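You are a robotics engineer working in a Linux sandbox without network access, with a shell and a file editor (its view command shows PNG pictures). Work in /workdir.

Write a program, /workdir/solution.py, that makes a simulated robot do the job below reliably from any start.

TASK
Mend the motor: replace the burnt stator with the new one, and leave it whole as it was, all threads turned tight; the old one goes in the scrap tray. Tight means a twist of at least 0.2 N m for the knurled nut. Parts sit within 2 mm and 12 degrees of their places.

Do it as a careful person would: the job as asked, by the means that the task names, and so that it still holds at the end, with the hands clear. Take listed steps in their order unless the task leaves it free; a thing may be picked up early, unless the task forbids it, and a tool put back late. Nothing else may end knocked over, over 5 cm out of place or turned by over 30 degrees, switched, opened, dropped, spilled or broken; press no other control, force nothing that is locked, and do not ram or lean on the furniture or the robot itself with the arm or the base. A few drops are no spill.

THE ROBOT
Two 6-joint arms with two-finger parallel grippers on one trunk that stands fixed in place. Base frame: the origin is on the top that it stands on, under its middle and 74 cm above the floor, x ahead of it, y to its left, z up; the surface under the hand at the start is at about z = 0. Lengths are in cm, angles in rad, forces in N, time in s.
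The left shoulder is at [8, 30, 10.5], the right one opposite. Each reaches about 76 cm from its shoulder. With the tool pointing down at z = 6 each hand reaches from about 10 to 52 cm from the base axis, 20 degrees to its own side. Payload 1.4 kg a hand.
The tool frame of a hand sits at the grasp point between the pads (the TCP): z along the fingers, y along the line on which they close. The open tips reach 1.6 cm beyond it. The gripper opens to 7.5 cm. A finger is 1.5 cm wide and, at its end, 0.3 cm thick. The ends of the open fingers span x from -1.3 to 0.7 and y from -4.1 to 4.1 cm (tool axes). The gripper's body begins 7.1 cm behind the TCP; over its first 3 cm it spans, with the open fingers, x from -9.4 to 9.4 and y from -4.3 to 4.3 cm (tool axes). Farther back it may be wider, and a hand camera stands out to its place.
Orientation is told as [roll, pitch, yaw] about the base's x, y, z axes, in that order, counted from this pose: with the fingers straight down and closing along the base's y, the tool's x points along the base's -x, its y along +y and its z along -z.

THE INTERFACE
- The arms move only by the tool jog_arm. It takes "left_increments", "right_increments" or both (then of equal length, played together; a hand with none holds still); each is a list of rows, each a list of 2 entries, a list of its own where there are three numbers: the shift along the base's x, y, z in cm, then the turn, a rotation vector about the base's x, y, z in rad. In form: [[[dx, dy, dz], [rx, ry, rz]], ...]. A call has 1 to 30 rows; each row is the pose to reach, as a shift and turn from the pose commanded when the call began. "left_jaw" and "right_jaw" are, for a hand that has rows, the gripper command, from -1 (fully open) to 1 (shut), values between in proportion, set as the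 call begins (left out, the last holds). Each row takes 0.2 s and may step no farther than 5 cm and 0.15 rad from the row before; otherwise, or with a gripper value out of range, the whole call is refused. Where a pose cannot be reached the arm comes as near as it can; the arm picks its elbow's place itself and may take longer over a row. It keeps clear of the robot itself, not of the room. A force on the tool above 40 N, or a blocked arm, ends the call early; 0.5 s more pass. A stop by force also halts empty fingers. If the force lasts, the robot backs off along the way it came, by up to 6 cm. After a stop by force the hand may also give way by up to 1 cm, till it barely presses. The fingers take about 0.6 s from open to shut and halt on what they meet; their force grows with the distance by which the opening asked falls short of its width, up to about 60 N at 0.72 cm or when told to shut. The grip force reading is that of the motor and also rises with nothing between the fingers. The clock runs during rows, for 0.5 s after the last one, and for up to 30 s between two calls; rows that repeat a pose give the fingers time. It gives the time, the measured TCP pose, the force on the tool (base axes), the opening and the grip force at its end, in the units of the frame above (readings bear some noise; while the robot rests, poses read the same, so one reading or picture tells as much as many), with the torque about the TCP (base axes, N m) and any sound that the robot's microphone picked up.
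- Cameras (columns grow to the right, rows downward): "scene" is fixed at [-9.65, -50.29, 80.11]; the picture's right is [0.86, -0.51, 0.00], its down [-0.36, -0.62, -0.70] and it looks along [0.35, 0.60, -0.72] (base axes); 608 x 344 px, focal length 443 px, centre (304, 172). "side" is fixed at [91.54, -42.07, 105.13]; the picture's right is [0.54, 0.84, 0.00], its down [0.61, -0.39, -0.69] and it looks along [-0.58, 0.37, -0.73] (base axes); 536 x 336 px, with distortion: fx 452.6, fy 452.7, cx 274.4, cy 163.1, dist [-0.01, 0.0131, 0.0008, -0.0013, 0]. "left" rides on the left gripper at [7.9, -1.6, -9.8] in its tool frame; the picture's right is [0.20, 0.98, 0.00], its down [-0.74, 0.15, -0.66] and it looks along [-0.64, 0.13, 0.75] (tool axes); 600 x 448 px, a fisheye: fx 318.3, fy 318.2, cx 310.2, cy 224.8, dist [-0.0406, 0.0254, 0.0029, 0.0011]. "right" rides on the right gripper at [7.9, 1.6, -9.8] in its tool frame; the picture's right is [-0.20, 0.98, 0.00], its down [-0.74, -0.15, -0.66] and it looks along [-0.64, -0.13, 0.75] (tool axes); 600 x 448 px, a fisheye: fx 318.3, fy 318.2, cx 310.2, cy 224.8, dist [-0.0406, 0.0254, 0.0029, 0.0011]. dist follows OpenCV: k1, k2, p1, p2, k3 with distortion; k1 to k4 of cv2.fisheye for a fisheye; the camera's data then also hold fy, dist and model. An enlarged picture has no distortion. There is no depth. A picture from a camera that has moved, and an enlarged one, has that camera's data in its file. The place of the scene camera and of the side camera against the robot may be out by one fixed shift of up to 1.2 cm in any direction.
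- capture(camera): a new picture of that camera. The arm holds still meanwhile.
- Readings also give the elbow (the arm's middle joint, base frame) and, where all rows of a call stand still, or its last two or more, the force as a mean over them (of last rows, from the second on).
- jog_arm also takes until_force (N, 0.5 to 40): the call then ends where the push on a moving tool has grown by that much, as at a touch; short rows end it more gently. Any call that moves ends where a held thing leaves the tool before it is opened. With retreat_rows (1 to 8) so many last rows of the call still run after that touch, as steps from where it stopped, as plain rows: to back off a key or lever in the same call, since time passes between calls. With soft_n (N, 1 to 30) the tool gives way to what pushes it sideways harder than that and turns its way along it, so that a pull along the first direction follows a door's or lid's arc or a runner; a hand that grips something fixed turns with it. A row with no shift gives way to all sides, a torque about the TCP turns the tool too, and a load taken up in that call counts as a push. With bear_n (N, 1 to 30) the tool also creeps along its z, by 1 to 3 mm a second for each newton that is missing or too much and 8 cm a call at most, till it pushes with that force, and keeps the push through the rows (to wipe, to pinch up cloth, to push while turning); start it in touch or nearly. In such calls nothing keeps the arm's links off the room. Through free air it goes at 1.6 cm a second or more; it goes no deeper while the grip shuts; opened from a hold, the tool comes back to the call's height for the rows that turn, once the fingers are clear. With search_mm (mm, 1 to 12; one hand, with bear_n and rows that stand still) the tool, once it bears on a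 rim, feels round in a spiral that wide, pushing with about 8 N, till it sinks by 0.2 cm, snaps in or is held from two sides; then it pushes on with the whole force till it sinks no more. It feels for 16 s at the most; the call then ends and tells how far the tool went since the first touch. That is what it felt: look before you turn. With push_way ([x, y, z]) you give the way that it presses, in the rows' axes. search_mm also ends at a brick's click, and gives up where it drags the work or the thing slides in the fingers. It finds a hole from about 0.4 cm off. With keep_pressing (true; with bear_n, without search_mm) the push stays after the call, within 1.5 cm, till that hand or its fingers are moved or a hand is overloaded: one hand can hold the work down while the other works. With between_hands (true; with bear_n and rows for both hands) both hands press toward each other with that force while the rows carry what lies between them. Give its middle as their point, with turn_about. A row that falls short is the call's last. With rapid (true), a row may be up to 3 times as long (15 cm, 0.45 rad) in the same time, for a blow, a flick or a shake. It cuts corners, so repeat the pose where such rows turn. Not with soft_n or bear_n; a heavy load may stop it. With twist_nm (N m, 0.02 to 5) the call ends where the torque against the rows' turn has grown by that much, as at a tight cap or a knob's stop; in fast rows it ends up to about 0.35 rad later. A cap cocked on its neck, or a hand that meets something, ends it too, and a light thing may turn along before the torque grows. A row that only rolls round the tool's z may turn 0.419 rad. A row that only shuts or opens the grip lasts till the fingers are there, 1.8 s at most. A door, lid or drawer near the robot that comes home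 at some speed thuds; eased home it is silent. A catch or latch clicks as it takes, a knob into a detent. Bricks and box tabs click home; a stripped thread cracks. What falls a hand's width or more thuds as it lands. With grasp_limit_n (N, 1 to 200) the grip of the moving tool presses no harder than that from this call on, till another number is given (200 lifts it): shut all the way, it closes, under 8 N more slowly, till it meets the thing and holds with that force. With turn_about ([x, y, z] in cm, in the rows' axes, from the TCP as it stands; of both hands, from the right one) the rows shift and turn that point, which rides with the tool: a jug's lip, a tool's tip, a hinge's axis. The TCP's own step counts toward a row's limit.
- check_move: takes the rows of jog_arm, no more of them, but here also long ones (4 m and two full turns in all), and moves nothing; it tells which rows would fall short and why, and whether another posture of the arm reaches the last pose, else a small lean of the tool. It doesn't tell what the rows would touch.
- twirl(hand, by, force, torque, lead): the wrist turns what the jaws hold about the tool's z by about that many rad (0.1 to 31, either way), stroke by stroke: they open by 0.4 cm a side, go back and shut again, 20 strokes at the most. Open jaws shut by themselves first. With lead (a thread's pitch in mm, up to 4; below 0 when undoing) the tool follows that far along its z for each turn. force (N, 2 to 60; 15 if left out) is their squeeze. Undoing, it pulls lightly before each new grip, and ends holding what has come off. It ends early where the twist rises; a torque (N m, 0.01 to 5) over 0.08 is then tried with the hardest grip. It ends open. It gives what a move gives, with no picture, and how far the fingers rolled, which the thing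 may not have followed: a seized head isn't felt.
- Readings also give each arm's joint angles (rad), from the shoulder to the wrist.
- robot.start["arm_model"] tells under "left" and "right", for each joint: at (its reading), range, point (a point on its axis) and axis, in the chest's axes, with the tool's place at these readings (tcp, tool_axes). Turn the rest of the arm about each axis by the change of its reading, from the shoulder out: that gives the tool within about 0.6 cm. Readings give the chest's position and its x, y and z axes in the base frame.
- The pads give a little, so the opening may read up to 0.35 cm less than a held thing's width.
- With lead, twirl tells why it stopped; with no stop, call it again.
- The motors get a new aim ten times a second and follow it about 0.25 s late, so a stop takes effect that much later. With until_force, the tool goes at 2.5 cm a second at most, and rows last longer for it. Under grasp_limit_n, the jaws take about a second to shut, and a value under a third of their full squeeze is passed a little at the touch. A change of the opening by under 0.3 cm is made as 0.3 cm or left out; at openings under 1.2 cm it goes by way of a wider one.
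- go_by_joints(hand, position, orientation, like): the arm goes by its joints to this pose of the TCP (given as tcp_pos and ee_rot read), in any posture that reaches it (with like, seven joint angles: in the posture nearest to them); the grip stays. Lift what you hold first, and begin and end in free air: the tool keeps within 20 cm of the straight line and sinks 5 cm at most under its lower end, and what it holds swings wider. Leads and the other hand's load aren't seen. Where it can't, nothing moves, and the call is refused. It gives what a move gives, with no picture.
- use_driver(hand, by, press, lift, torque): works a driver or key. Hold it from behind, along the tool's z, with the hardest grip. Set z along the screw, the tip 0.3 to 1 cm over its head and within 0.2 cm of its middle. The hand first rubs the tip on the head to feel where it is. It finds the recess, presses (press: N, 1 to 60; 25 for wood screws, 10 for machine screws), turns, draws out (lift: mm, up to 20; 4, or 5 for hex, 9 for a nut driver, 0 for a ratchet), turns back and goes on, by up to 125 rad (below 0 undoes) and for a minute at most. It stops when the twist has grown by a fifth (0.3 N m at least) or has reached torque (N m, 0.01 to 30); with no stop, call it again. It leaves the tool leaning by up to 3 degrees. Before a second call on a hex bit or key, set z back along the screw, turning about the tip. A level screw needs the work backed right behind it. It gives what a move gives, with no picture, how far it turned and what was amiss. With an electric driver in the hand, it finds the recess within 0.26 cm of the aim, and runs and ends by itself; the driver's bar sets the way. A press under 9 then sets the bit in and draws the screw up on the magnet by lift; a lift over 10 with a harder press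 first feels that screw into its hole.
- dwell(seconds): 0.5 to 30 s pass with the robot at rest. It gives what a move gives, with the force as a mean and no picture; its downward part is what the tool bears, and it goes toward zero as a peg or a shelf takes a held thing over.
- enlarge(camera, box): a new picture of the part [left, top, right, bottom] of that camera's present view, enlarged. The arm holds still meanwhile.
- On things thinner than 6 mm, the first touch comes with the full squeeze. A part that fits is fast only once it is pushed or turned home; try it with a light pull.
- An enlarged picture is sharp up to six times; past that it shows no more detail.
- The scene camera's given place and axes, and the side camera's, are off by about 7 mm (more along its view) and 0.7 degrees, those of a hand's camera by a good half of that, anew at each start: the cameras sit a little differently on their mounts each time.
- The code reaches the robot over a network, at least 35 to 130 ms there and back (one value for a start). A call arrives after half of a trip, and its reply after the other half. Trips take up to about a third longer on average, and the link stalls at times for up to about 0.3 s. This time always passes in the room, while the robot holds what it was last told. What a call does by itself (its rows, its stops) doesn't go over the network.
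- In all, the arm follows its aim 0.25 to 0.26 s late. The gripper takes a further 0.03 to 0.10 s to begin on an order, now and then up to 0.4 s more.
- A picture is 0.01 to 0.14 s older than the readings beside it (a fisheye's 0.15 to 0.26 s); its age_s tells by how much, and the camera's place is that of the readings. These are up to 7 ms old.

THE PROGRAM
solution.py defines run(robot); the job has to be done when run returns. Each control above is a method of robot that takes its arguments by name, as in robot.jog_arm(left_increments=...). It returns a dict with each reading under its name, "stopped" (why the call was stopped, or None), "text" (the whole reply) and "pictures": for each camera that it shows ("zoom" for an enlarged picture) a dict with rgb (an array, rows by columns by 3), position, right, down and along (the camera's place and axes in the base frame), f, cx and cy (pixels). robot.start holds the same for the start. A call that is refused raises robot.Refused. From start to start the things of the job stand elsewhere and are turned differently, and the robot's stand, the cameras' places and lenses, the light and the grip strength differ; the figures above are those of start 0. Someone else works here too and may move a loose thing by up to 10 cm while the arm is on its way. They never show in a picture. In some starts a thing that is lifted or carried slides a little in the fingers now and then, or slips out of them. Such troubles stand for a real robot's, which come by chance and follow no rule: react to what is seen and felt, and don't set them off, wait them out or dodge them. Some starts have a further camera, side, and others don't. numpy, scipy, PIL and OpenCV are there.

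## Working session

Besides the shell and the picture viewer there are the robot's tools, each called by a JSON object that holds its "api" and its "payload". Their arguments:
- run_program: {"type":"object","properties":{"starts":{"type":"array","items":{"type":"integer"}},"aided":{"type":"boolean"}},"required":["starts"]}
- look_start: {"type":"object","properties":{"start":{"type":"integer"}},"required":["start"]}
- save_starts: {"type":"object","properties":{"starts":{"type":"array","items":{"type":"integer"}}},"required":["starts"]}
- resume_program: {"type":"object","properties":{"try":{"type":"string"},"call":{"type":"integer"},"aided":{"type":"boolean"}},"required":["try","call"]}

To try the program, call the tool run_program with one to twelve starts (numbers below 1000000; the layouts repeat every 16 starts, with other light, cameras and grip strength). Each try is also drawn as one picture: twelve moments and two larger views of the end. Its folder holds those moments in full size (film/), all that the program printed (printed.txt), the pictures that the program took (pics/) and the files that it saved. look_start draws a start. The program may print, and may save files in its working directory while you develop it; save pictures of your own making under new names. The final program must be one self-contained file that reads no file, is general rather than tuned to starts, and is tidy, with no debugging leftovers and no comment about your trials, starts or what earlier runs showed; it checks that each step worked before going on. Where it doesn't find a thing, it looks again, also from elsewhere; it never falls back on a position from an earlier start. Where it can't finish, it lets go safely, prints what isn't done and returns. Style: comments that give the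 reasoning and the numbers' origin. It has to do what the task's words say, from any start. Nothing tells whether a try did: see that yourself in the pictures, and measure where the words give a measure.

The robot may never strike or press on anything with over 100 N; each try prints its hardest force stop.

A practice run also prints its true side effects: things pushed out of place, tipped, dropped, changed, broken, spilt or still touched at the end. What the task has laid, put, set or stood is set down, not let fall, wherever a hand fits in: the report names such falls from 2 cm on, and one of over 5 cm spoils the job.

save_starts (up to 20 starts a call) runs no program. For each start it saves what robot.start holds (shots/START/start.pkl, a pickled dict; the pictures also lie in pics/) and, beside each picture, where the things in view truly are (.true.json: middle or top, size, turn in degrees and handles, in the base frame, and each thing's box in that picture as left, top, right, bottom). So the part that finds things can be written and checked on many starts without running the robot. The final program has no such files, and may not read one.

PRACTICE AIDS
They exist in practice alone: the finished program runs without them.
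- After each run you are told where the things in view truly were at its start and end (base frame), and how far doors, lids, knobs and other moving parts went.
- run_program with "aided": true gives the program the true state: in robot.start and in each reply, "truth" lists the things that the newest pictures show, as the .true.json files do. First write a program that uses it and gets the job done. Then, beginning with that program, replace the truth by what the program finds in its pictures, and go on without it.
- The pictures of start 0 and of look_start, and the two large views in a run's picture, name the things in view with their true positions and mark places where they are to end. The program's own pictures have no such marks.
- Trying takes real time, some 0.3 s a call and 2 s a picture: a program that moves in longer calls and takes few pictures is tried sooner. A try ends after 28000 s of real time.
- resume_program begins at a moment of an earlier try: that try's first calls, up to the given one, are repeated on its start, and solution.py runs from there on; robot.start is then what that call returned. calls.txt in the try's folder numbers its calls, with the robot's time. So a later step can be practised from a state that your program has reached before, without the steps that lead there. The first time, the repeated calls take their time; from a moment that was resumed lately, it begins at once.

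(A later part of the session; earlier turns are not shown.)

```bash
cd /workdir/dev; cat src/10_geom.py src/20_view.py
```

```text
"""Mend the motor. Nut, collar, bell, spacer and burnt stator come off the shaft one by one, the burnt
stator is stood in the scrap tray, and the new stator and the other parts go on in the reverse order.

The holes have under a millimetre of play, while the arms' readings are off by several millimetres
and degrees. So everything is measured with the hands' own cameras, by laying the things' outlines on
the edges in a picture: the fingers tell how the camera is mounted, the motor's plate tells the arm's
error, and each part is measured before it is gripped, in the fingers, and after it is let go. What
is not where it was left, or slips out of the fingers, is searched for and taken again.

One hand, the fitter, does all the work at the motor; the other serves the table beyond its reach.
Lengths are in cm and angles in rad, in the base frame unless something else is said.
"""

from collections import Counter, namedtuple
from contextlib import suppress
from copy import copy
from functools import lru_cache, partial
from itertools import product

import cv2
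import numpy as np
from scipy.spatial.transform import Rotation

# ---- Geometry ----

UP = np.array([0.0, 0.0, 1.0])
DOWN = np.diag([-1.0, 1.0, -1.0])  # the tool's axes at roll = pitch = yaw = 0


def rot(v):
    return Rotation.from_rotvec(np.asarray(v, float)).as_matrix()


def rotvec(R):
    return Rotation.from_matrix(R).as_rotvec()


def spin(angle):
    c, s = np.cos(angle), np.sin(angle)
    return np.array([[c, -s, 0], [s, c, 0], [0, 0, 1.0]])


def unit(v):
    return v / np.maximum(np.linalg.norm(v, axis=-1, keepdims=True), 1e-12)


def wrap(angle):
    return (angle + np.pi) % (2 * np.pi) - np.pi


def heading(v):
    return np.arctan2(v[1], v[0])


def apart(a, b):
    """Distance on the table."""
    return np.linalg.norm(np.asarray(a)[..., :2] - np.asarray(b)[..., :2], axis=-1)


class Pose:
    """A rigid motion; calling it maps points."""

    def __init__(self, R=None, p=(0, 0, 0)):
        self.R = np.eye(3) if R is None else np.array(R, float)
        self.p = np.array(p, float)

    def __matmul__(self, other):
        return Pose(self.R @ other.R, self.R @ other.p + self.p)

    def __call__(self, X):
        return np.asarray(X, float) @ self.R.T + self.p

    @property
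    def inv(self):
        return Pose(self.R.T, -self.R.T @ self.p)

    @property
    def yaw(self):
        return wrap(heading(self.R[:, 1]) - np.pi / 2)

    @property
    def lean(self):
        return np.arccos(np.clip(self.R[2, 2], -1, 1))

    def upright(self):
        return Pose(spin(self.yaw), self.p)

    def raised(self, dz):
        return Pose(self.R, self.p + UP * dz)

    def moved(self, d):
        """Shifted by d[:3] and turned about its own origin by d[3:]."""
        return Pose(rot(d[3:]) @ self.R, self.p + d[:3])

    def to(self, other):
        """The d for which self.moved(d) is the other pose."""
        return np.r_[other.p - self.p, rotvec(other.R @ self.R.T)]


# ---- Laying outlines on pictures ----

# A true outline agrees with the picture at two thirds of its points or more, a wrong one at under half.
SURE = 0.6
CHANNELS = {"light": (1 / 3, 1 / 3, 1 / 3), "b": (0, 0, 1), "blue": (0, -1, 1), "red": (1, -1, 0)}


def tint(rgb):
    """Red and blue against green, as shares of the brightness."""
    return (rgb[..., [0, 2]] - rgb[..., 1:2]) / (rgb.mean(-1, keepdims=True) + 10)


class View:
    """A picture with its lens and the camera's pose in the base frame."""

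    def __init__(self, pic):
        self.rgb = cv2.GaussianBlur(np.asarray(pic["rgb"], np.float32), (0, 0), 0.7)
        self.h, self.w = self.rgb.shape[:2]
        axes = np.column_stack([pic["right"], pic["down"], pic["along"]])
        self.pose = Pose(Rotation.from_matrix(axes).as_matrix(), pic["position"])
        self.f = np.array([pic["f"], pic.get("fy", pic["f"])], float)
        self.c = np.array([pic["cx"], pic["cy"]], float) - 0.5
        # The radial distortion of a fixed camera is under a pixel; only a fisheye's matters.
        self.k = np.array(pic["dist"], float) if pic.get("model") == "fisheye" else None
        self.mixes = {"rgb": self.rgb}
        self.clear = self.rgb.copy()  # the same with the robot's own fingers blacked out

    def shrunk(self, factor):
        """The same view with fewer pixels."""
        if factor > 0.9:
            return self
        small = copy(self)
        small.w, small.h = round(self.w * factor), round(self.h * factor)
        factors = np.array([small.w / self.w, small.h / self.h])
        small.f, small.c = self.f * factors, (self.c + 0.5) * factors - 0.5
        small.rgb = small.clear = cv2.resize(self.rgb, (small.w, small.h), interpolation=cv2.INTER_AREA)
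        small.mixes = {"rgb": small.rgb}
        return small

    def channel(self, name):
        if name not in self.mixes:
            self.mixes[name] = self.rgb @ np.array(CHANNELS[name], np.float32)
        return self.mixes[name]

    def stretch(self, angle):
        k, a = self.k, angle * angle
        return 1 + a * (k[0] + a * (k[1] + a * (k[2] + a * k[3])))

    def pix(self, X):
        """Pixels of points given in the camera's frame."""
        if self.k is None:
            return X[..., :2] / np.maximum(X[..., 2:], 1e-3) * self.f + self.c
        r = np.maximum(np.hypot(X[..., 0], X[..., 1]), 1e-9)
        angle = np.arctan2(r, X[..., 2])
        return X[..., :2] * (angle * self.stretch(angle) / r)[..., None] * self.f + self.c

    def rays(self, uv):
        """Unit rays of pixels, in the camera's frame."""
        xy = (np.asarray(uv, float) - self.c) / self.f
        if self.k is None:
            return unit(np.concatenate([xy, np.ones_like(xy[..., :1])], -1))
        angle = r = np.maximum(np.linalg.norm(xy, axis=-1), 1e-9)
        for _ in range(8):
            angle = r / self.stretch(angle)
        return np.concatenate([xy * (np.sin(angle) / r)[..., None], np.cos(angle)[..., None]], -1)

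    def inside(self, uv, margin=3):
        return ((uv > margin) & (uv < np.array([self.w, self.h]) - 1 - margin)).all(-1)

    def colours(self, X):
        """Colours at a table of points given in the camera's frame; black outside the picture."""
        uv = self.pix(X)
        return sample(self.clear, uv) * (self.inside(uv) & (X[..., 2] > 0))[..., None]

    def black_out(self, X):
        cv2.fillConvexPoly(self.clear, cv2.convexHull(self.pix(X).astype(np.int32)), (0, 0, 0))


def sample(image, uv):
    uv = uv.astype(np.float32)
    return cv2.remap(image, uv[..., 0], uv[..., 1], cv2.INTER_LINEAR, borderMode=cv2.BORDER_REPLICATE)


class Edge:
    """Points X with tangents D on a thing's outline. Seen from the camera the tangents run
    anticlockwise round it; sign tells whether the channel rises (+1) or falls (-1) outward."""

    def __init__(self, curve, channel="rgb", sign=0):
        self.X, self.D = curve
        self.channel, self.sign = channel, sign

    def without(self, mask):
        return Edge((self.X[~mask], self.D[~mask]), self.channel, self.sign)

    def project(self, view, T):
        """Pixels and outward normals, for a thing with the pose T in the camera's frame."""
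        uv = view.pix(T(self.X))
        t = unit(view.pix(T(self.X + 0.01 * self.D)) - uv)
        return uv, np.c_[-t[:, 1], t[:, 0]]


def arc(r, z, n=48, mid=0.0, half=np.pi, centre=(0, 0)):
    """Points and tangents of a level circle, from the angle mid - half to mid + half."""
    a = mid + half * (2 * (np.arange(n) + 0.5) / n - 1)
    return (np.c_[centre[0] + r * np.cos(a), centre[1] + r * np.sin(a), np.full(n, float(z))],
            np.c_[-np.sin(a), np.cos(a), np.zeros(n)])


def line(a, b, n=16):
    """Points and tangents from a to b."""
    a, b = np.array(a, float), np.array(b, float)
    return a + ((np.arange(n) + 0.5) / n)[:, None] * (b - a), np.tile(unit(b - a), (n, 1))


def behind(X, eye, r, z0, z1):
    """Which points an upright cylinder on the z axis hides from the eye."""
    d = eye - X
    dz = np.where(np.abs(d[:, 2]) < 1e-6, 1e-6, d[:, 2])
    ta, tb = (z0 - X[:, 2]) / dz, (z1 - X[:, 2]) / dz
    lo, hi = np.maximum(np.minimum(ta, tb), 0), np.minimum(np.maximum(ta, tb), 1)
    t = np.clip(-(X[:, :2] * d[:, :2]).sum(1) / np.maximum((d[:, :2] ** 2).sum(1), 1e-9), lo, hi)
    return (hi > lo) & (np.linalg.norm(X[:, :2] + t[:, None] * d[:, :2], axis=1) < r)


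def snap(view, edge, uv, normal, reach):
    """Offset along each normal to the best step in the edge's channel, and that step's height."""
    s = np.arange(-reach - 1, reach + 1.01, 0.5)
    profile = sample(view.channel(edge.channel), uv[:, None] + s[None, :, None] * normal[:, None])
    d = profile[:, 2:] - profile[:, :-2]
    d = np.linalg.norm(d, axis=2) / np.sqrt(3) if d.ndim == 3 else d * edge.sign if edge.sign else np.abs(d)
    s = s[1:-1]
    peak = (d[:, 1:-1] >= d[:, :-2]) & (d[:, 1:-1] > d[:, 2:])
    score = np.where(peak, d[:, 1:-1], 0) * np.exp(-0.5 * (s[1:-1] / reach) ** 2)
    rows, i = np.arange(len(uv)), score.argmax(1) + 1
    a, b, c = d[rows, i - 1], d[rows, i], d[rows, i + 1]
    return s[i] + np.clip(0.25 * (a - c) / np.minimum(a - 2 * b + c, -1e-9), -0.5, 0.5), score.max(1)


def slopes(view, channel, signed, blur):
    """Gradient directions, weighted 0..1 by strength; as doubled angles where the sign is open."""
    key = (channel, signed, blur)
    if key not in view.mixes:
        image = view.channel(channel)
        image = cv2.GaussianBlur(image, (0, 0), blur if signed else 1.0)
        gx, gy = cv2.Sobel(image, -1, 1, 0, scale=1 / 8), cv2.Sobel(image, -1, 0, 1, scale=1 / 8)
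        if signed:
            field = np.dstack([gx, gy]) / (np.hypot(gx, gy) + 3 / blur)[..., None]
        else:
            tensor = [np.atleast_3d(m).mean(2) for m in (gx * gx - gy * gy, 2 * gx * gy, gx * gx + gy * gy)]
            tensor = cv2.GaussianBlur(np.dstack(tensor), (0, 0), blur)
            field = tensor[..., :2] / (tensor[..., 2:] + 4 / blur)
        view.mixes[key] = field.astype(np.float32)
    return view.mixes[key]


def slide(view, edges, T, span, blur):
    """Slide a projected outline over the picture by up to span pixels. Gives the best match
    (0..1) and the pose swung about the camera so that it lies there."""
    steps = np.arange(-(span // blur), span // blur + 1) * blur
    total, count = np.zeros((len(steps), len(steps)), np.float32), 0
    edges = [e for e in edges if len(e.X)]
    for edge in edges:
        uv, n = edge.project(view, T)
        field = slopes(view, edge.channel, bool(edge.sign), blur)
        n = n * edge.sign if edge.sign else np.c_[n[:, 0] ** 2 - n[:, 1] ** 2, 2 * n[:, 0] * n[:, 1]]
        for (u, v), way in zip(np.rint(uv).astype(int), n.astype(np.float32)):
            cols, rows = u + steps, v + steps
            ci, ri = np.flatnonzero((cols >= 0) & (cols < view.w)), np.flatnonzero((rows >= 0) & (rows < view.h))
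            if len(ci) and len(ri):
                patch = field[rows[ri[0]]:rows[ri[-1]] + 1:blur, cols[ci[0]]:cols[ci[-1]] + 1:blur]
                total[ri[0]:ri[-1] + 1, ci[0]:ci[-1] + 1] += patch @ way
        count += len(uv)
    row, col = np.unravel_index(total.argmax(), total.shape)
    middle = np.mean([view.pix(T(e.X)).mean(0) for e in edges], axis=0)
    a, b = view.rays(middle), view.rays(middle + [steps[col], steps[row]])
    return total.max() / count, Pose(rot(np.cross(a, b))) @ T


def fit(view, outline, T, prior, reaches):
    """Refine a thing's pose T in the camera's frame until its outline lies on the picture's edges.
    outline(eye) gives the visible edges and prior(T) the departures from what is known otherwise,
    in standard deviations. Gives the pose and the share of the outline's points that agree."""
    for reach in reaches:
        edges = [e for e in outline(T.inv.p) if len(e.X)]
        X = np.vstack([e.X for e in edges])
        goal, normal, valid = [], [], []
        for edge in edges:
            uv, n = edge.project(view, T)
            offset, height = snap(view, edge, uv, n, reach)
            goal.append(uv + offset[:, None] * n)
            normal.append(n)
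            valid.append(view.inside(uv) & (height > 2.5))  # lower steps are the picture's grain
        goal, normal, valid = np.vstack(goal), np.vstack(normal), np.concatenate(valid)

        def misses(P):
            # Neighbouring points err alike, so each counts as if it were good to 1.2 pixels only.
            return np.r_[((view.pix(P(X)) - goal) * normal).sum(1) / 1.2, prior(P)]

        # Gauss-Newton steps, in which points that have snapped to some other edge count less.
        for _ in range(4):
            r = misses(T)
            J = np.column_stack([(misses(T.moved(d)) - r) / 1e-4 for d in 1e-4 * np.eye(6)])
            w = np.ones(len(r))
            w[:len(X)] = valid / (1 + (r[:len(X)] / (0.2 * reach)) ** 2)
            T = T.moved(np.linalg.solve(J.T @ (w[:, None] * J) + 1e-3 * np.eye(6), -J.T @ (w * r)))
    return T, np.mean(valid & (np.abs(misses(T)[:len(X)]) < 0.9))


def about_one(reach, step):
    """Factors from 1 - reach to 1 + reach."""
    return 1 + np.arange(-round(reach / step), round(reach / step) + 1) * step


def match(view, outline, guesses, spread, sigma, scales=(1.0,), fine=False):
    """Find a thing that lies within spread (cm) of a guess across the view, and at one of these
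    multiples of its distance. sigma is the doubt of its place (along its own axes), its lean and
    its turn about z."""
    def refined(starts, span, blur, reaches):
        """Slide the outline from each start, and fit the four that match best."""
        ranked = [slide(view, outline(T.inv.p), T, span, blur) + (guess,) for T, guess in starts]
        found = []
        for _, T, guess in sorted(ranked, key=lambda r: -r[0])[:4]:
            def prior(P):
                turn = rotvec(guess.R.T @ P.R)
                return np.r_[guess.inv(P.p) / sigma[0], turn[:2] / sigma[1], turn[2] / sigma[2]]

            found.append(fit(view, outline, T, prior, reaches) + (guess,))
        return max(found, key=lambda r: r[1])

    span = int(spread * view.f[0] / np.linalg.norm(guesses[0].p)) + 2
    blur = int(np.clip(span / 25, 1, 6))
    T, agreement, guess = refined([(Pose(g.R, g.p * scale), g) for g in guesses for scale in scales],
                                  span, blur, (2 * blur + 3, blur + 3, 3, 2, 2))
    if fine:
        # One edge of a chamfer is easily taken for the other, which is an error of up to 6 % in size.
        # So all distances are tried round the one on this line of sight that suits the guess best.
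        ray, aim = guess.R.T @ T.p / sigma[0], guess.R.T @ guess.p / sigma[0]
        scales = ray @ aim / (ray @ ray) * about_one(0.07, 0.01)
        middle = T(np.vstack([e.X for e in outline(T.inv.p)]).mean(0))
        R = guess.R @ spin((guess.inv @ T).yaw)
        starts = [(Pose(R, T.p + (scale - 1) * middle), guess) for scale in scales]
        T, agreement, _ = refined(starts, 12, 1, (3, 2, 2))
    return T, agreement
```

```bash
cd /workdir/dev; cat src/25_models.py src/27_bench.py
```

```text
# ---- What the things look like. All sizes (cm) were measured on enlarged pictures. ----

TIP = 10.0  # height of the shaft's tip
PLATE = np.array([5.5, 6.5, 1.2])  # half length, half width and height of the motor's plate
TRAY = np.array([6.5, 5.5, 2.2])  # the same of the scrap tray
FLOOR = 0.4  # height of the tray's floor
FINGER = 1.6  # the fingertips lie this far beyond the TCP


def plate_outline(eye):
    """The blue plate's four screws and those sides whose silhouette is their chamfer."""
    edges = [Edge(arc(0.425, 1.3, 12, centre=(4.6 * i, 5.6 * j)), "b", 1) for i in (-1, 1) for j in (-1, 1)]
    for k in range(4):
        n, half = spin(k * np.pi / 2)[:, 0], PLATE[k % 2]
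        along = np.cross(UP, n) * (PLATE[1 - k % 2] - 0.5)
        out, z = max([(half - 0.15, 1.2), (half, 1.05), (half, 0.15)],
                     key=lambda corner: (corner[0] - eye @ n) / (eye[2] - corner[1]))
        if z > 1:
            edges.append(Edge(line(n * out - along + UP * z, n * out + along + UP * z, 24), "blue", -1))
    return [e.without(behind(e.X, eye, 3.0, 1.2, 8.4) | behind(e.X, eye, 1.5, 1.2, 10.6)) for e in edges]


def motor_outline(eye):
    """The whole motor: the plate, the nut's far rim and the inner rim of the bell's top."""
    near = heading(eye)
    return plate_outline(eye) + [Edge(arc(1.36, 10.5, 16, near + np.pi, 1.4)),
                                 Edge(arc(2.18, 8.3, 16, near, 1.2), "light", 1)]


def finger_outline(opening, eye):
    """Outer edge and rounded end of both fingers, in the tool's frame."""
    edges = []
    for s in (-1, 1):
        a, b = (0.60, s * (opening / 2 + 0.562), 0.07), (0.585, s * (opening / 2 + 0.367), 1.22)
        edges.append(Edge(line(b, a) if s < 0 else line(a, b), "light", 1))
        centre = np.array([0.50, s * (opening / 2 + 0.176), 1.445])
        ray = unit(centre - eye)
        side = unit(np.array([0, 1.0, 0]) - ray * ray[1])
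        tip = np.cross(side, ray)
        tip *= np.sign(tip[2])
        t = s * np.linspace(-0.2, 0.9, 8)[:, None]
        edges.append(Edge((centre + 0.16 * (np.cos(t) * tip + np.sin(t) * side), np.sin(t) * tip - np.cos(t) * side),
                          "light", 1))
    return edges


def finger_points(opening, side):
    """Points round one finger, in the tool's frame: a wedge that hangs from a long bar."""
    backs = {0: -0.7, 1.2: -1.8, 2.5: -2.9, 4: -4.2, 5.5: -5.5, 6.5: -9.4, 8.5: -9.4}  # by height over the tip
    return np.array([(x, side * (opening / 2 + y), FINGER - h) for h, back in backs.items()
                     for x in np.linspace(0.8, back, 4) for y in (0, min(0.4 + 0.3 * h, 2.6))])


@lru_cache(None)
def hand_points(opening):
    """Points round both fingers and the gripper's body."""
    body = [(x, y, z) for x in np.linspace(-9.4, 9.4, 9) for y in np.linspace(-4.3, 4.3, 5) for z in (-7.1, -10.1)]
    return np.vstack([finger_points(opening, -1), finger_points(opening, 1), body])


class Part:
    """A round part. Its frame lies in the middle of its underside, z along the hole."""

    twelfths = range(12)  # the ways round that it can be gripped

    def __init__(self, name, radius, height, seat, grip, arcs, face, colour, gates=(TIP,)):
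        self.name, self.radius, self.height = name, radius, height
        self.seat = seat  # height of its underside in the whole motor
        self.grip = grip  # height of the fingertips over its underside
        self.arcs = arcs  # edges: radius, height, middle (0 = towards the eye) and half span
        self.face = face  # inner and outer radius of its plainest ring, seen from above
        self.colour = colour  # a radius on its top, and a test for the tint there
        self.gates = gates  # heights of its underside at which a hole has to find a peg
        self.drum = (radius - 0.02, 0.03, height - 0.03)  # radius and ends of its side
        self.place = None  # where it was last seen or left
        self.home = None  # where it belongs

    def body(self):
        """Points round both rims."""
        return np.vstack([arc(self.radius, z, 12)[0] for z in (0, self.height)])

    def outline(self, eye):
        near = heading(eye)
        return [Edge(arc(r, z, int(8 + 8 * half), near + mid, half)) for r, z, mid, half in self.arcs]

    def agreement(self, view, outline, T):
        """How well the picture bears out a pose. Glare and blur shift edges by 0.2 mm, so it is
        judged at 50 pixels per cm."""
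        coarse = view.shrunk(50 * T.p[2] / view.f[0])
        return fit(coarse, outline, T, lambda P: T.to(P) / 0.02, (2,))[1] * self.coloured(view, T)

    def tint_at(self, view, T, radius):
        return np.median(tint(view.colours(T(arc(radius, self.height - 0.1)[0])[None]))[0], axis=0)

    def coloured(self, view, T):
        radius, test = self.colour
        return test(*self.tint_at(view, T, radius))

    def unhidden(self, outline, shaft):
        """An outline less what the shaft hides, whose tip is so far over the part's underside."""
        if shaft < self.height:
            return outline
        return lambda eye: [e.without(behind(e.X, eye, 0.43, self.height, shaft)) for e in outline(eye)]

    def turn(self, view, T, shaft):
        """By how much it is turned against this pose; a plain ring does not show that."""
        return 0.0

    def topness(self, view, T):
        """How much the end that is the top in this pose looks like it."""
        return 0.0

    def find(self, view, guesses, spread, sigma, scales=(1.0,), shaft=0.0):
        """Pose in the camera's frame, and how well the outline agrees."""
        outline = self.unhidden(self.outline, shaft)
        T, _ = match(view, outline, guesses, spread, sigma, scales, fine=True)
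        T = T @ Pose(spin(-(guesses[0].inv @ T).yaw))
        return T @ Pose(spin(self.turn(view, T, shaft))), self.agreement(view, outline, T)


class Bell(Part):
    """A can with six spokes. Its x axis points between two of them."""

    def __init__(self):
        arcs = [(2.855, 4.3, 0, 1.4), (2.855, 4.3, np.pi, 1.2), (2.18, 4.3, 0, 1.4), (2.18, 4.3, np.pi, 1.2),
                (2.905, 3.545, 0, 1.0), (2.905, 0.035, 0, 1.0), (1.2, 4.3, np.pi, 1.3), (0.75, 4.3, 0, np.pi)]
        # Its bearing meets the shaft's tip, and its can the stator, when its rim is at about 6.6.
        super().__init__("bell", 2.9, 4.3, 4.05, 0.7, arcs, (2.18, 2.87), (2.5, lambda red, blue: blue > 0.15),
                         (TIP, 6.6))

    def turn(self, view, T, shaft, half=np.pi):
        """The phase of the purple spokes along a circle, or along the part of it that faces the eye."""
        X = arc(1.7, 4.1, 180, heading(T.inv.p), half)[0]
        purple = view.colours(T(X[None]))[0] @ CHANNELS["blue"]
        return np.angle(-purple @ np.exp(6j * np.arctan2(X[:, 1], X[:, 0]))) / 6

    def topness(self, view, T):
        """The can is black but for a purple band round its top."""
        return np.median(view.colours(T(arc(2.9, 3.95, 20, heading(T.inv.p), 0.8)[0][None]))[0] @ CHANNELS["blue"])


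class Stator(Part):
    """Twelve pole shoes round a steel hub. Its x axis points to the keyway and the white dot."""

    def __init__(self, name, test):
        # The bore first passes the shaft's tip, then the tube whose top is at 6.45.
        super().__init__(name, 2.4, 2.2, 4.3, 0.45, [], (0.8, 1.17), (1.65, test), (TIP, 6.45))
        self.drum = (2.33, 0.17, 2.03)

    def outline(self, eye):
        return [Edge(arc(1.17, 2.2, 40), "light", -1), Edge(arc(0.8, 2.2, 30), "light", 1)]

    def keyed_outline(self, eye):
        """The hub but for its keyway, the dot, and the ends of the shoes that face the eye."""
        edges = [Edge(arc(1.17, 2.2, 40), "light", -1), Edge(arc(0.8, 2.2, 30, np.pi, 2.6), "light", 1),
                 Edge(arc(0.24, 2.19, 10, heading(eye) + np.pi, 1.8, (2.045, 0)), "light", -1)]
        for R in map(spin, np.arange(12) * np.pi / 6):
            if R[:, 0] @ unit(eye * [1, 1, 0]) > 0.5:
                edges += [Edge(line(R @ [2.33, -0.4, z], R @ [2.33, 0.4, z], 6)) for z in (0.245, 1.9)]
        return edges

    def coloured(self, view, T):
        """The windings' tint is taken against the steel hub's, which cancels any colour cast."""
        radius, test = self.colour
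        return test(*self.tint_at(view, T, radius) - self.tint_at(view, T, 1.0))

    def whiteness(self, view, T):
        """At 180 places round the top: how white a patch of the dot's size is all over."""
        X = np.array([arc(2.045, 2.19, 180, np.pi, centre=c)[0] for c in arc(0.14, 0, 6)[0]])
        return np.sort(view.colours(T(X)).min(2), axis=0)[:3].mean(0)

    def turn(self, view, T, shaft):
        """The key's side is where the dot is and the hub, at the keyway, is dark. The shaft's tip
        is white too, so what lies behind it is left out."""
        dot = self.whiteness(view, T)
        if shaft > self.height:
            dot *= ~behind(arc(2.045, 2.19, 180, np.pi)[0], T.inv.p, 0.55, self.height, shaft + 0.2)
        keyway = view.colours(T(arc(0.93, 2.2, 180, np.pi)[0][None]))[0].mean(1)
        return ((dot - 0.5 * keyway).argmax() + 0.5) * np.pi / 90

    def topness(self, view, T):
        """Only the top has the dot, which shows unless the face is seen edge on."""
        dot = self.whiteness(view, T)
        return (dot.max() - np.percentile(dot, 85) - 50) * (unit(T.inv.p - UP * self.height)[2] > 0.4)

    def find(self, view, guesses, spread, sigma, scales=(1.0,), shaft=0.0):
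        """The hub gives its place and the dot its turn; the whole outline then refines both."""
        first, _ = super().find(view, guesses, spread, sigma, scales, shaft)

        def prior(P):
            return np.r_[first.inv(P.p) / np.minimum(sigma[0], 0.3),
                         rotvec(first.R.T @ P.R) / [sigma[1], sigma[1], 0.1]]

        outline = self.unhidden(self.keyed_outline, shaft)
        T, _ = fit(view, outline, first, prior, (6, 4, 3, 2, 2))
        return T, self.agreement(view, outline, T)


class Fallen(Part):
    """A part that leans on something or lies on its side. It stands in as an upright part, which is
    looked for and picked up like any other; its top has tipped towards this one's -x."""

    twelfths = (0, 6)  # the pads go on the axis that it has tipped about

    def __init__(self, part):
        super().__init__(part.name, part.radius, 2 * part.radius, None, part.radius, [], part.face, part.colour)
        self.part, self.tilt = part, None  # the true part, and its pose in this one's frame

    def outline(self, eye):
        """A plain cylinder, with the part's face on the end that shows."""
        part, near = self.part, heading(eye)
        r, *ends = part.drum
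        side = np.arccos(min(r / np.hypot(*eye[:2]), 1))
        shown = int(eye[2] > part.height / 2)
        edges = [Edge(arc(r, ends[shown], 40)), Edge(arc(r, ends[1 - shown], 20, near, side))]
        edges += [Edge(line(*[spin(near + s * side) @ [r, 0, z] for z in ends], 10)) for s in (-1, 1)]
        if abs(unit(eye - UP * ends[shown])[2]) > 0.3:
            edges += [Edge(arc(radius, part.height * shown, 12)) for radius in part.face if radius < r - 0.3]
        return edges

    def resting(self, yaw, lean):
        """The part's pose when it is tipped like that, with its middle over the origin."""
        part, R = self.part, spin(yaw) @ rot([0, -lean, 0])
        middle = part.radius * np.sin(lean) + part.height / 2 * abs(np.cos(lean))
        return Pose(R, UP * middle - R[:, 2] * part.height / 2)

    def find(self, view, guesses, spread, sigma, scales=(1.0,), shaft=0.0):
        """Try the ways that it can lie, and give the pose of the upright part that it stands in as."""
        part, ground = self.part, guesses[0]
        # Seen along its axis, its lean is easily mistaken; so one that has been found is kept to.
        tilts = [self.tilt] if self.tilt else [self.resting(2 * np.pi * k / n, lean) for lean, n in
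                                               ((0.35, 8), (0.7, 12), (1.15, 16), (np.pi / 2, 24)) for k in range(n)]
        # The cylinder is true to about 4 % of its radius, which is made one pixel.
        coarse = view.shrunk(25 / part.radius * ground.p[2] / view.f[0])
        T, agreement = match(coarse, self.outline, [ground @ tilt for tilt in tilts], spread + 0.3 * part.radius,
                             (0.7, 0.02 if self.tilt else 0.3, 0.01), scales if self.tilt else [1])
        # Where both ends look alike, the top is the one that is higher or else faces the camera.
        T = max(T, T @ Pose(rot([np.pi, 0, 0]), UP * part.height),
                key=lambda P: part.topness(view, P) + 0.01 * P.R[:, 2] @ (ground.R[:, 2] - unit(P.p)))
        seen = ground.inv @ T
        middle = self.resting(0, seen.lean)(UP * part.height / 2)
        yaw = heading(-seen.R[:, 2])
        stand = Pose(spin(yaw * (np.sin(seen.lean) * abs(yaw) > 0.1)), seen(UP * part.height / 2) - middle)
        stricter = 0.1  # so plain an outline agrees with clutter more easily than the part's own does
        self.tilt = stand.inv @ seen if agreement - stricter > SURE else None
        if self.tilt:
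            self.height, self.grip = 2 * middle[2], middle[2] - (0.7 if self.lying() else 0.35)
        note("  fallen", agreement, np.degrees(seen.lean))  #D
        return ground @ stand, agreement - stricter

    def lying(self):
        """Whether it would not fall back on its underside; the bell tips over at 0.85 rad."""
        return self.tilt.lean > 0.8


def ring(name, radius, height, seat, grip, hole, chamfer, test):
    """A plain ring; its outer edges are broken by 0.05."""
    arcs = [(radius - 0.05, height, 0, np.pi), (radius, height - 0.05, 0, 1.9), (radius, 0.04, 0, 1.1),
            (hole + chamfer, height, 0, np.pi), (hole, height - chamfer, 0, np.pi)]
    return Part(name, radius, height, seat, grip, arcs, (hole + chamfer / 2, radius - 0.03), (0.85, test))


def make_parts():
    """From the top of the motor down, and the new stator. The nut is grey, the collar red, the spacer brass."""
    # A camera's colour cast shifts a tint by up to 0.1; glare may leave as little as a fifth of it.
    nut = ring("nut", 1.4, 1.3, 9.2, 0.25, 0.44, 0.1, lambda red, blue: max(abs(red), abs(blue)) < 0.2)
    collar = ring("collar", 1.302, 0.9, 8.3, 0.35, 0.426, 0.082, lambda red, blue: red > 0.15)
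    spacer = ring("spacer", 1.053, 1.0, 6.5, 0.38, 0.426, 0.082, lambda red, blue: red < 0.6 and blue < 0.1)
    # Burnt windings read up to 0.25 in red, bright copper from 0.54 on.
    burnt = Stator("burnt stator", lambda red, blue: red < 0.4)
    new = Stator("new stator", lambda red, blue: red >= 0.4)
    return nut, collar, Bell(), spacer, burnt, new


# ---- The table from above ----

# The map covers what the hands reach, with about one cell for each pixel of a hand's camera.
CELL = 0.2
GRID = np.stack(np.meshgrid(np.arange(0, 66, CELL), np.arange(-50, 66, CELL), [0.0], indexing="ij"), -1)[:, :, 0]


def overhead(view, z):
    """The picture as a map of the level z: what lies at that height shows in its true shape."""
    return view.colours(view.pose.inv(GRID + UP * z))


def offsets(radius):
    """The places of a square of cells round its middle."""
    steps = np.arange(-int(radius / CELL), int(radius / CELL) + 1) * CELL
    return np.stack(np.meshgrid(steps, steps, indexing="ij"), -1)


def average(image, mask):
    return cv2.filter2D(image.astype(np.float32), -1, (mask / mask.sum()).astype(np.float32))


def peaks(score, least, gap):
    """Cells that score best within gap, best first."""
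    size = 2 * int(gap / CELL) + 1
    cells = np.argwhere((score > least) & (score == cv2.dilate(score, np.ones((size, size)))))
    return sorted(map(tuple, cells), key=lambda cell: -score[cell])


def rectangles(mask, half, z):
    """Scores and poses of rectangles with these half sides that are set along the inside of their
    rim and clear just outside it."""
    scores, yaws = [], np.arange(18) * np.pi / 18
    for yaw in yaws:
        out = (np.abs(offsets(np.hypot(*half) + 3) @ spin(yaw)[:2, :2]) - half).max(-1)
        inner, outer = (out < 0) & (out > -2.5), (out > 0) & (out < 2)
        kernel = inner / inner.sum() - outer / outer.sum()
        scores.append(cv2.filter2D(mask.astype(np.float32), -1, kernel.astype(np.float32)))
    best, way = np.max(scores, axis=0), np.argmax(scores, axis=0)
    return [(best[c], Pose(spin(yaws[way[c]]), GRID[c] + UP * z)) for c in peaks(best, 0.35, 6)]


def plate_blue(view, z):
    red, blue = np.moveaxis(tint(overhead(view, z)), -1, 0)
    return (blue > 0.15) & (red < 0)


def tray_red(view, z):
    red, blue = np.moveaxis(tint(overhead(view, z)), -1, 0)
    return (red > 0.5) & (blue > -0.25)


def plates_in(view):
    return rectangles(plate_blue(view, PLATE[2]), PLATE[:2], 0)


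def trays_in(view):
    return rectangles(tray_red(view, TRAY[2] - 0.5), TRAY[:2], 0)


def parts_in(view, part, z=0.0):
    """Scores and places of rings like the part's face, for a part that stands on the level z."""
    image = overhead(view, z + part.height)
    # Edge directions as doubled angles, since a rim may be lighter or darker than what lies round it.
    gx, gy = cv2.Sobel(image, -1, 0, 1, scale=1 / 8), cv2.Sobel(image, -1, 1, 0, scale=1 / 8)
    strength = (gx * gx + gy * gy).mean(2) + 15
    fields = (gx * gx - gy * gy).mean(2) / strength, (2 * gx * gy).mean(2) / strength
    xy = offsets(part.radius + 0.5)
    r, angle = np.linalg.norm(xy, axis=-1), np.arctan2(xy[..., 1], xy[..., 0])
    rims = []
    for radius in part.face:
        band = np.exp(-0.5 * ((r - radius) / 0.12) ** 2)
        rims.append(sum(cv2.filter2D(field, -1, (band * way / band.sum()).astype(np.float32))
                        for field, way in zip(fields, (np.cos(2 * angle), np.sin(2 * angle)))))
    score = np.minimum(*rims)
    found = [(score[c], Pose(None, GRID[c] + UP * z)) for c in peaks(score, 0.3, 2)]
    return [(s, place) for s, place in found if part.coloured(view, view.pose.inv @ place)]


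def table_marks(view, z=0.0):
    """Cells that show the table's own colour, cells that show something light without it, and
    cells that show another colour. The table is what fills most of the camera's near view."""
    image = cv2.medianBlur(overhead(view, z), 5)
    light, hue = image.mean(2), tint(image)
    near = (light > 45) & (apart(GRID, view.pose.p) < 28)
    table = np.median(hue[near], axis=0)
    share = hue @ table / (table @ table)  # 1 on the table; 0 on grey, and where it glares
    aside = np.linalg.norm(hue - share[..., None] * table, axis=-1)
    plain = (aside < 0.13) & (light > 25)
    white = plain & (share < 0.3) & (light > 1.25 * np.median(light[near]))
    return plain & (share > 0.35), white, (share < -0.8) | (aside > 0.3)


def distances(mask):
    """How far (cm) each cell is from the nearest one of the mask."""
    return cv2.distanceTransform((~mask).astype(np.uint8), cv2.DIST_L2, 5) * CELL


def lookup(chart, X):
    cell = np.clip(np.rint((X - GRID[0, 0])[..., :2] / CELL).astype(int), 0, np.array(chart.shape) - 1)
    return chart[cell[..., 0], cell[..., 1]]


class Bench:
    """What is known to stand on the table, and where it is bare."""

    def __init__(self, parts, bases):
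        self.parts, self.bases = parts, bases
        self.motor = self.tray = None
        self.bare = np.zeros(GRID.shape[:2], bool)
        self.white = self.bare.copy()
        self.free = self.from_leaflet = None  # each cell's distance from what is not bare, and from the leaflet

    def add(self, view):
        """Chart what a picture shows of the table."""
        bare, white, _ = table_marks(view)
        self.bare |= bare
        self.white |= white
        # Specks on the table are under 1.5 cm wide.
        covered = cv2.morphologyEx((~self.bare).astype(np.uint8), cv2.MORPH_OPEN, np.ones((7, 7))) > 0
        self.free = distances(covered)
        # The leaflet is the largest white patch where no picture shows the table.
        _, labels, stats, _ = cv2.connectedComponentsWithStats((self.white & ~self.bare).astype(np.uint8))
        leaflet = np.zeros(labels.shape, np.uint8)
        if len(stats) > 1:
            patch = labels == stats[1:, cv2.CC_STAT_AREA].argmax() + 1
            cv2.fillConvexPoly(leaflet, cv2.convexHull(cv2.findNonZero(patch.astype(np.uint8))), 1)
        leaflet = (leaflet > 0) & covered
        self.from_leaflet = distances(leaflet) - distances(~leaflet)

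    def on_motor(self, place):
        """Whether a place is on the shaft; a part beside it is at least 1.4 cm off."""
        return apart(place.p, self.motor.p) < 0.8

    def level(self, p):
        """The height of what a part would stand on: the plate, the tray's floor or the table."""
        for place, size, z in (self.motor, PLATE, PLATE[2]), (self.tray, TRAY, FLOOR):
            if place and (np.abs(place.inv(p)[:2]) < size[:2]).all():
                return z
        return 0.0

    def could_stand(self, place):
        """Whether a place is on what lies there, off the leaflet and not another part's."""
        return (abs(self.level(place.p) - place.p[2]) < 0.6 and lookup(self.from_leaflet, place.p) > 0
                and apart(place.p, self.motor.p) > 3.3
                and all(apart(place.p, part.place.p) > part.radius + 0.5
                        for part in self.parts if part.place and part.place is not place))

    def lumps(self, view, part, z):
        """Scores and places of blobs as wide as a part on the level z that are not table, plate or tray."""
        middle = z + 0.9 * part.radius
        ground = (table_marks(view, middle)[0] | plate_blue(view, middle) | (overhead(view, middle).max(2) == 0)
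                  | tray_red(view, middle) & (apart(GRID, self.tray.p) < 11))
        r = np.linalg.norm(offsets(2.2 * part.radius), axis=-1) / part.radius
        score = average(~ground, r < 0.9) - average(~ground, (r > 1.5) & (r < 2.2))
        return [(score[c], Pose(None, GRID[c] + UP * z)) for c in peaks(score, 0.3, 2)]

    def clearance(self, pose, opening, but=None, hold=None):
        """Room (cm) between a hand and everything except one part, which it may be holding."""
        X = pose(hand_points(round(opening, 1)))
        if hold:
            X = np.vstack([X, (pose @ hold)(but.body())])
        # Upright cylinders: the robot's pole, and its shoulders as wide as the arm keeps off them.
        posts = [((0, 0), 5, 99)] + [(base, 8, 16) for base in self.bases]
        straddling = apart(pose(UP * FINGER), self.motor.p) < 1.5
        posts += [(part.place.p, max(part.radius, 1.3), part.place.p[2] + part.height) for part in self.parts
                  if part is not but and part.place and not (straddling and self.on_motor(part.place))]
        if not straddling:
            # Flange and shaft; the shaft is taken as thick enough not to pass between the hand's points.
            posts += [(self.motor.p, 2.9, 3.9), (self.motor.p, 1.3, TIP)]
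        room = [np.maximum(apart(X, p) - r, X[:, 2] - top).min() for p, r, top in posts]
        # The leaflet leans back by about 20 degrees.
        room.append((lookup(self.from_leaflet, X) + 0.3 * X[:, 2]).min())
        for place, size in (self.motor, PLATE), (self.tray, TRAY):
            if place:
                out = (np.abs(place.inv(X)[:, :2]) - size[:2]).max(1)
                # Only the rim is in the way of a hand that reaches into the tray or onto the plate.
                room.append(np.maximum(np.maximum(out, -out - 0.3), X[:, 2] - size[2]).min())
        return min(room)

    def spots(self, part):
        """Places on a 2 cm grid with bare table for a part and the fingers round it."""
        X = GRID[::10, ::10].reshape(-1, 3)
        good = (lookup(self.free, X) > part.radius + 2.5) & (apart(X, self.motor.p) > 12)
        for other in self.parts:
            if other is not part and other.place:
                good &= apart(X, other.place.p) > part.radius + other.radius + 4
        if self.tray:
            good &= (np.abs(self.tray.inv(X)[:, :2]) - TRAY[:2]).max(1) > part.radius + 2.5
        return X[good]

    def cover(self, centre, radius):
        """Take note that something stands there."""
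        self.free = np.minimum(self.free, np.maximum(apart(GRID, centre) - radius, 0))
```

```bash
cd /workdir/dev; cat src/30_hand.py
```

```text
# ---- The arms ----

# All grips lean outward by 10 degrees or more: straight down, the arm is stretched over the motor.
PITCHES = (0.17, 0.33, 0.5)
STEEP = 0.6  # at this lean, either way, the gripper's body comes down as low as the fingertips
TRAVEL = 12.4  # height of the fingertips on their way: 2.4 cm over the shaft, and within reach
WIDE = 7.5


class Trouble(Exception):
    """A step cannot be done."""


class Slipped(Trouble):
    """A part has left the fingers."""


class Missing(Trouble):
    """A part does not stand anywhere."""


def stance(tips, yaw, pitch=PITCHES[0]):
    """The tool's pose with its fingertips at a point."""
    R = spin(yaw) @ rot([0, -pitch, 0]) @ DOWN
    return Pose(R, tips - R[:, 2] * FINGER)


def at_height(pose, z):
    return pose.raised(z - pose(UP * FINGER)[2])


class Hand:
    """One arm. Poses given to it and read from it are true ones: the difference to the motors'
    readings is learnt from pictures of the motor's plate."""

    def __init__(self, robot, side):
        self.robot, self.side = robot, side
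        model, chest = robot.start["arm_model"][side], np.array(robot.start["chest position"])
        real = [i for i, axis in enumerate(model["axis"]) if any(axis)]
        self.points, self.axes = np.array(model["point"])[real] + chest, unit(np.array(model["axis"])[real])
        self.at, self.limits = np.array(model["at"])[real], np.array(model["range"])[real]
        self.home = Pose(np.array(model["tool_axes"]).T, model["tcp"] + chest)
        self.base = self.points[0] * [1, 1, 0]
        self.take(robot.start)
        self.lens = View(robot.start["pictures"][side])
        self.mount = self.told = self.lens.pose.inv @ self.read  # the tool in the camera's frame
        # Shift and turn from the read pose to the true one. Gravity bends the arm in its own
        # plane, so in axes that swing with that plane they stay the same within 2 mm and 0.5 deg.
        self.error = np.zeros(6)
        self.lag = np.zeros(3)  # how far the command has run ahead of the reading since the start
        self.part = self.grip = self.hold = None  # what it holds, how, and that part's pose in the tool's frame
        # The lens also tells where a part would show whole: clear of the open fingers and of the edge.
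        self.lens.clear[:] = 1
        for finger in (-1, 1):
            self.lens.black_out(self.told(finger_points(WIDE, finger)))
        self.lens.clear = cv2.erode(self.lens.clear, np.ones((45, 45)), borderValue=0)

    def take(self, reply):
        """Keep a call's readings."""
        self.reply = reply
        self.read = Pose(Rotation.from_euler("xyz", reply[self.side + "_ee_rot"]).as_matrix() @ DOWN,
                         reply[self.side + "_tcp_pos"])
        self.opening = reply[self.side + "_opening"]

    def bearing(self, p):
        return heading(p - self.base)

    def polar(self, bearing, radius, z):
        return self.base + spin(bearing) @ [radius, 0, z]

    def plane(self, p):
        """The turn, for a shift and a turn together, from the axes of the arm's plane to the base's."""
        return np.kron(np.eye(2), spin(self.bearing(p)))

    def true(self, read):
        return read.moved(self.plane(read.p) @ self.error)

    @property
    def pose(self):
        return self.true(self.read)

    def as_read(self, pose):
        return pose.moved(-self.plane(pose.p) @ self.error)

    def learn(self, view, camera):
        """Take note that the camera truly had this pose when it took the picture."""
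        self.error = self.plane(view.read.p).T @ view.read.to(camera @ self.mount)
        view.pose = camera

    def kinematics(self, q):
        """Tool pose and Jacobian at joint angles q."""
        chain, points, axes = Pose(), [], []
        for point, axis, turn in zip(self.points, self.axes, q - self.at):
            points.append(chain(point))
            axes.append(chain.R @ axis)
            R = rot(axis * turn)
            chain = chain @ Pose(R, point - R @ point)
        tool = chain @ self.home
        return tool, np.vstack([np.cross(axes, tool.p - points).T, np.transpose(axes)])

    @lru_cache(None)
    def slack(self, radius, z, turn, pitch):
        """How far (rad) the joints stay from their ends, and the elbow from stretching, with the
        fingertips this far out and the tool turned by so much from there. Below 0: out of reach."""
        goal, q = self.as_read(stance(self.polar(0, radius, z), turn, pitch)), self.at.copy()
        scale = np.array([1, 1, 1, 20, 20, 20.0])  # a turn counts like the shift it makes at the wrist
        for _ in range(30):
            tool, J = self.kinematics(q)
            miss, J = tool.to(goal) * scale, J * scale[:, None]
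            if np.linalg.norm(miss) < 0.02:
                return min((q - self.limits[:, 0]).min(), (self.limits[:, 1] - q).min(), q[2] - 0.45)
            step = np.linalg.solve(J.T @ J + 0.5 * np.eye(6), J.T @ miss)
            q = q + step * min(1, 0.5 / np.abs(step).max())
        return -1.0

    def jog(self, rows, opening=None, **options):
        """Play rows of shift and turn; tells why they were stopped, if they were."""
        if opening is not None:
            options[self.side + "_jaw"] = float(np.clip(1 - 2 * opening / WIDE, -1, 1))
        options[self.side + "_increments"] = [[list(map(float, row[:3])), list(map(float, row[3:]))] for row in rows]
        before = self.read.p
        self.take(self.robot.jog_arm(**options))
        if not self.reply["stopped"]:
            self.lag = self.lag + rows[-1][:3] - (self.read.p - before)
        jog_note(self, rows, options)  #D
        # The fingers are told to shut all the way, so they close on nothing when a part is gone.
        if self.part and self.opening < 2 * self.part.radius - 0.9:
            part, part.place = self.part, (self.pose @ self.hold).upright()
            self.part = self.hold = None
            raise Slipped(part.name + " slipped out of the fingers")
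        return self.reply["stopped"]

    def shift(self, d, step=0.5):
        """Move the command by d, by at most step (cm) in a row."""
        n = int(np.linalg.norm(d) / step) + 1
        return self.jog([np.r_[d, 0, 0, 0] * (i + 1) / n for i in range(n)])

    def follow(self, poses, step=3.0, **options):
        """Pass through true poses. Rows count from the last command, so whatever the arm sags
        below that is carried along. A row may turn by 0.15 rad, and a call may have 30 of them."""
        path = [self.read]
        for goal in map(self.as_read, poses):
            first, d = path[-1], path[-1].to(goal)
            n = int(max(np.linalg.norm(d[:3]) / step, np.linalg.norm(d[3:]) / 0.14)) + 1
            path += [first.moved(d * (i + 1) / n) for i in range(n)]
        for i in range(0, len(path) - 1, 30):
            if self.jog([path[i].to(p) for p in path[i + 1:i + 31]], **options):
                break
        return self.reply["stopped"]

    def settle(self, goal, within, tries=4):
        """Joint friction leaves the tool up to 3 mm short, so the rest is asked for again."""
        for _ in range(tries):
            miss = self.pose.to(goal)
            if np.linalg.norm(miss[:3]) < within and np.linalg.norm(miss[3:]) < within / 8:
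                break
            self.follow([goal], step=1.5)
        return np.linalg.norm(goal.p - self.pose.p)

    def shut(self, part, force):
        """Close the fingers; tells whether they hold something as wide as the part."""
        self.jog([np.zeros(6)] * 2, 0, grasp_limit_n=force)
        return -0.45 < self.opening - 2 * part.radius < 0.25  # the pads give by up to 0.35

    def open(self, width, lift=0.0):
        """The arm trails by 0.25 s, so the fingers have let go before a lift sets in."""
        self.part = self.hold = None
        self.jog([np.zeros(6), np.r_[UP * lift, 0, 0, 0]], min(width, WIDE))

    def twist(self, seconds=0.5):
        """The torque about the vertical, after resting for so long."""
        self.take(self.robot.dwell(seconds=seconds))
        return self.reply[self.side + "_wrist_torque"][2]

    def picture(self, about=None, radius=0.0):
        """A picture of the hand's camera, enlarged round a ball if one is given."""
        camera = self.pose @ self.mount.inv
        if about is None:
            view = View(self.robot.capture(camera=self.side)["pictures"][self.side])
        else:
            centre = camera.inv(about)
            # Enlarging gains nothing beyond six times, which is a box of 90 pixels.
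            half = np.clip(self.lens.f[0] * radius / np.linalg.norm(centre), 45, 200)
            u, v = np.clip(self.lens.pix(centre), half, np.array([self.lens.w, self.lens.h]) - half)
            box = [int(u - half), int(v - half), int(u + half), int(v + half)]
            view = View(self.robot.enlarge(camera=self.side, box=box)["pictures"]["zoom"])
        # The picture tells the camera's place by the joints as they are now; they creep a little.
        view.read = view.pose @ self.told
        self.read, self.lag = view.read, self.lag - (view.read.p - self.read.p)
        view.pose = self.pose @ self.mount.inv
        if about is None:
            for side in (-1, 1):
                view.black_out(self.mount(finger_points(self.opening, side)))
            if self.part:
                view.black_out((self.mount @ self.hold)(self.part.body()))
        return view

    def calibrate(self):
        """Find the fingers in the picture: the camera sits up to 9 mm from where it is said to."""
        view = self.picture(self.pose(UP * 0.8), 5.2)
        mount, agreement = match(view, lambda eye: finger_outline(self.opening, eye), [self.told], 1.3,
                                 (0.5, 0.006, 0.006), np.arange(0.91, 1.095, 0.01))
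        note("mount", self.side, mount.inv.p - self.told.inv.p, agreement)  #D
        if agreement > 0.8:  # nothing hides the fingers, and everything else rests on this
            self.mount = mount
```

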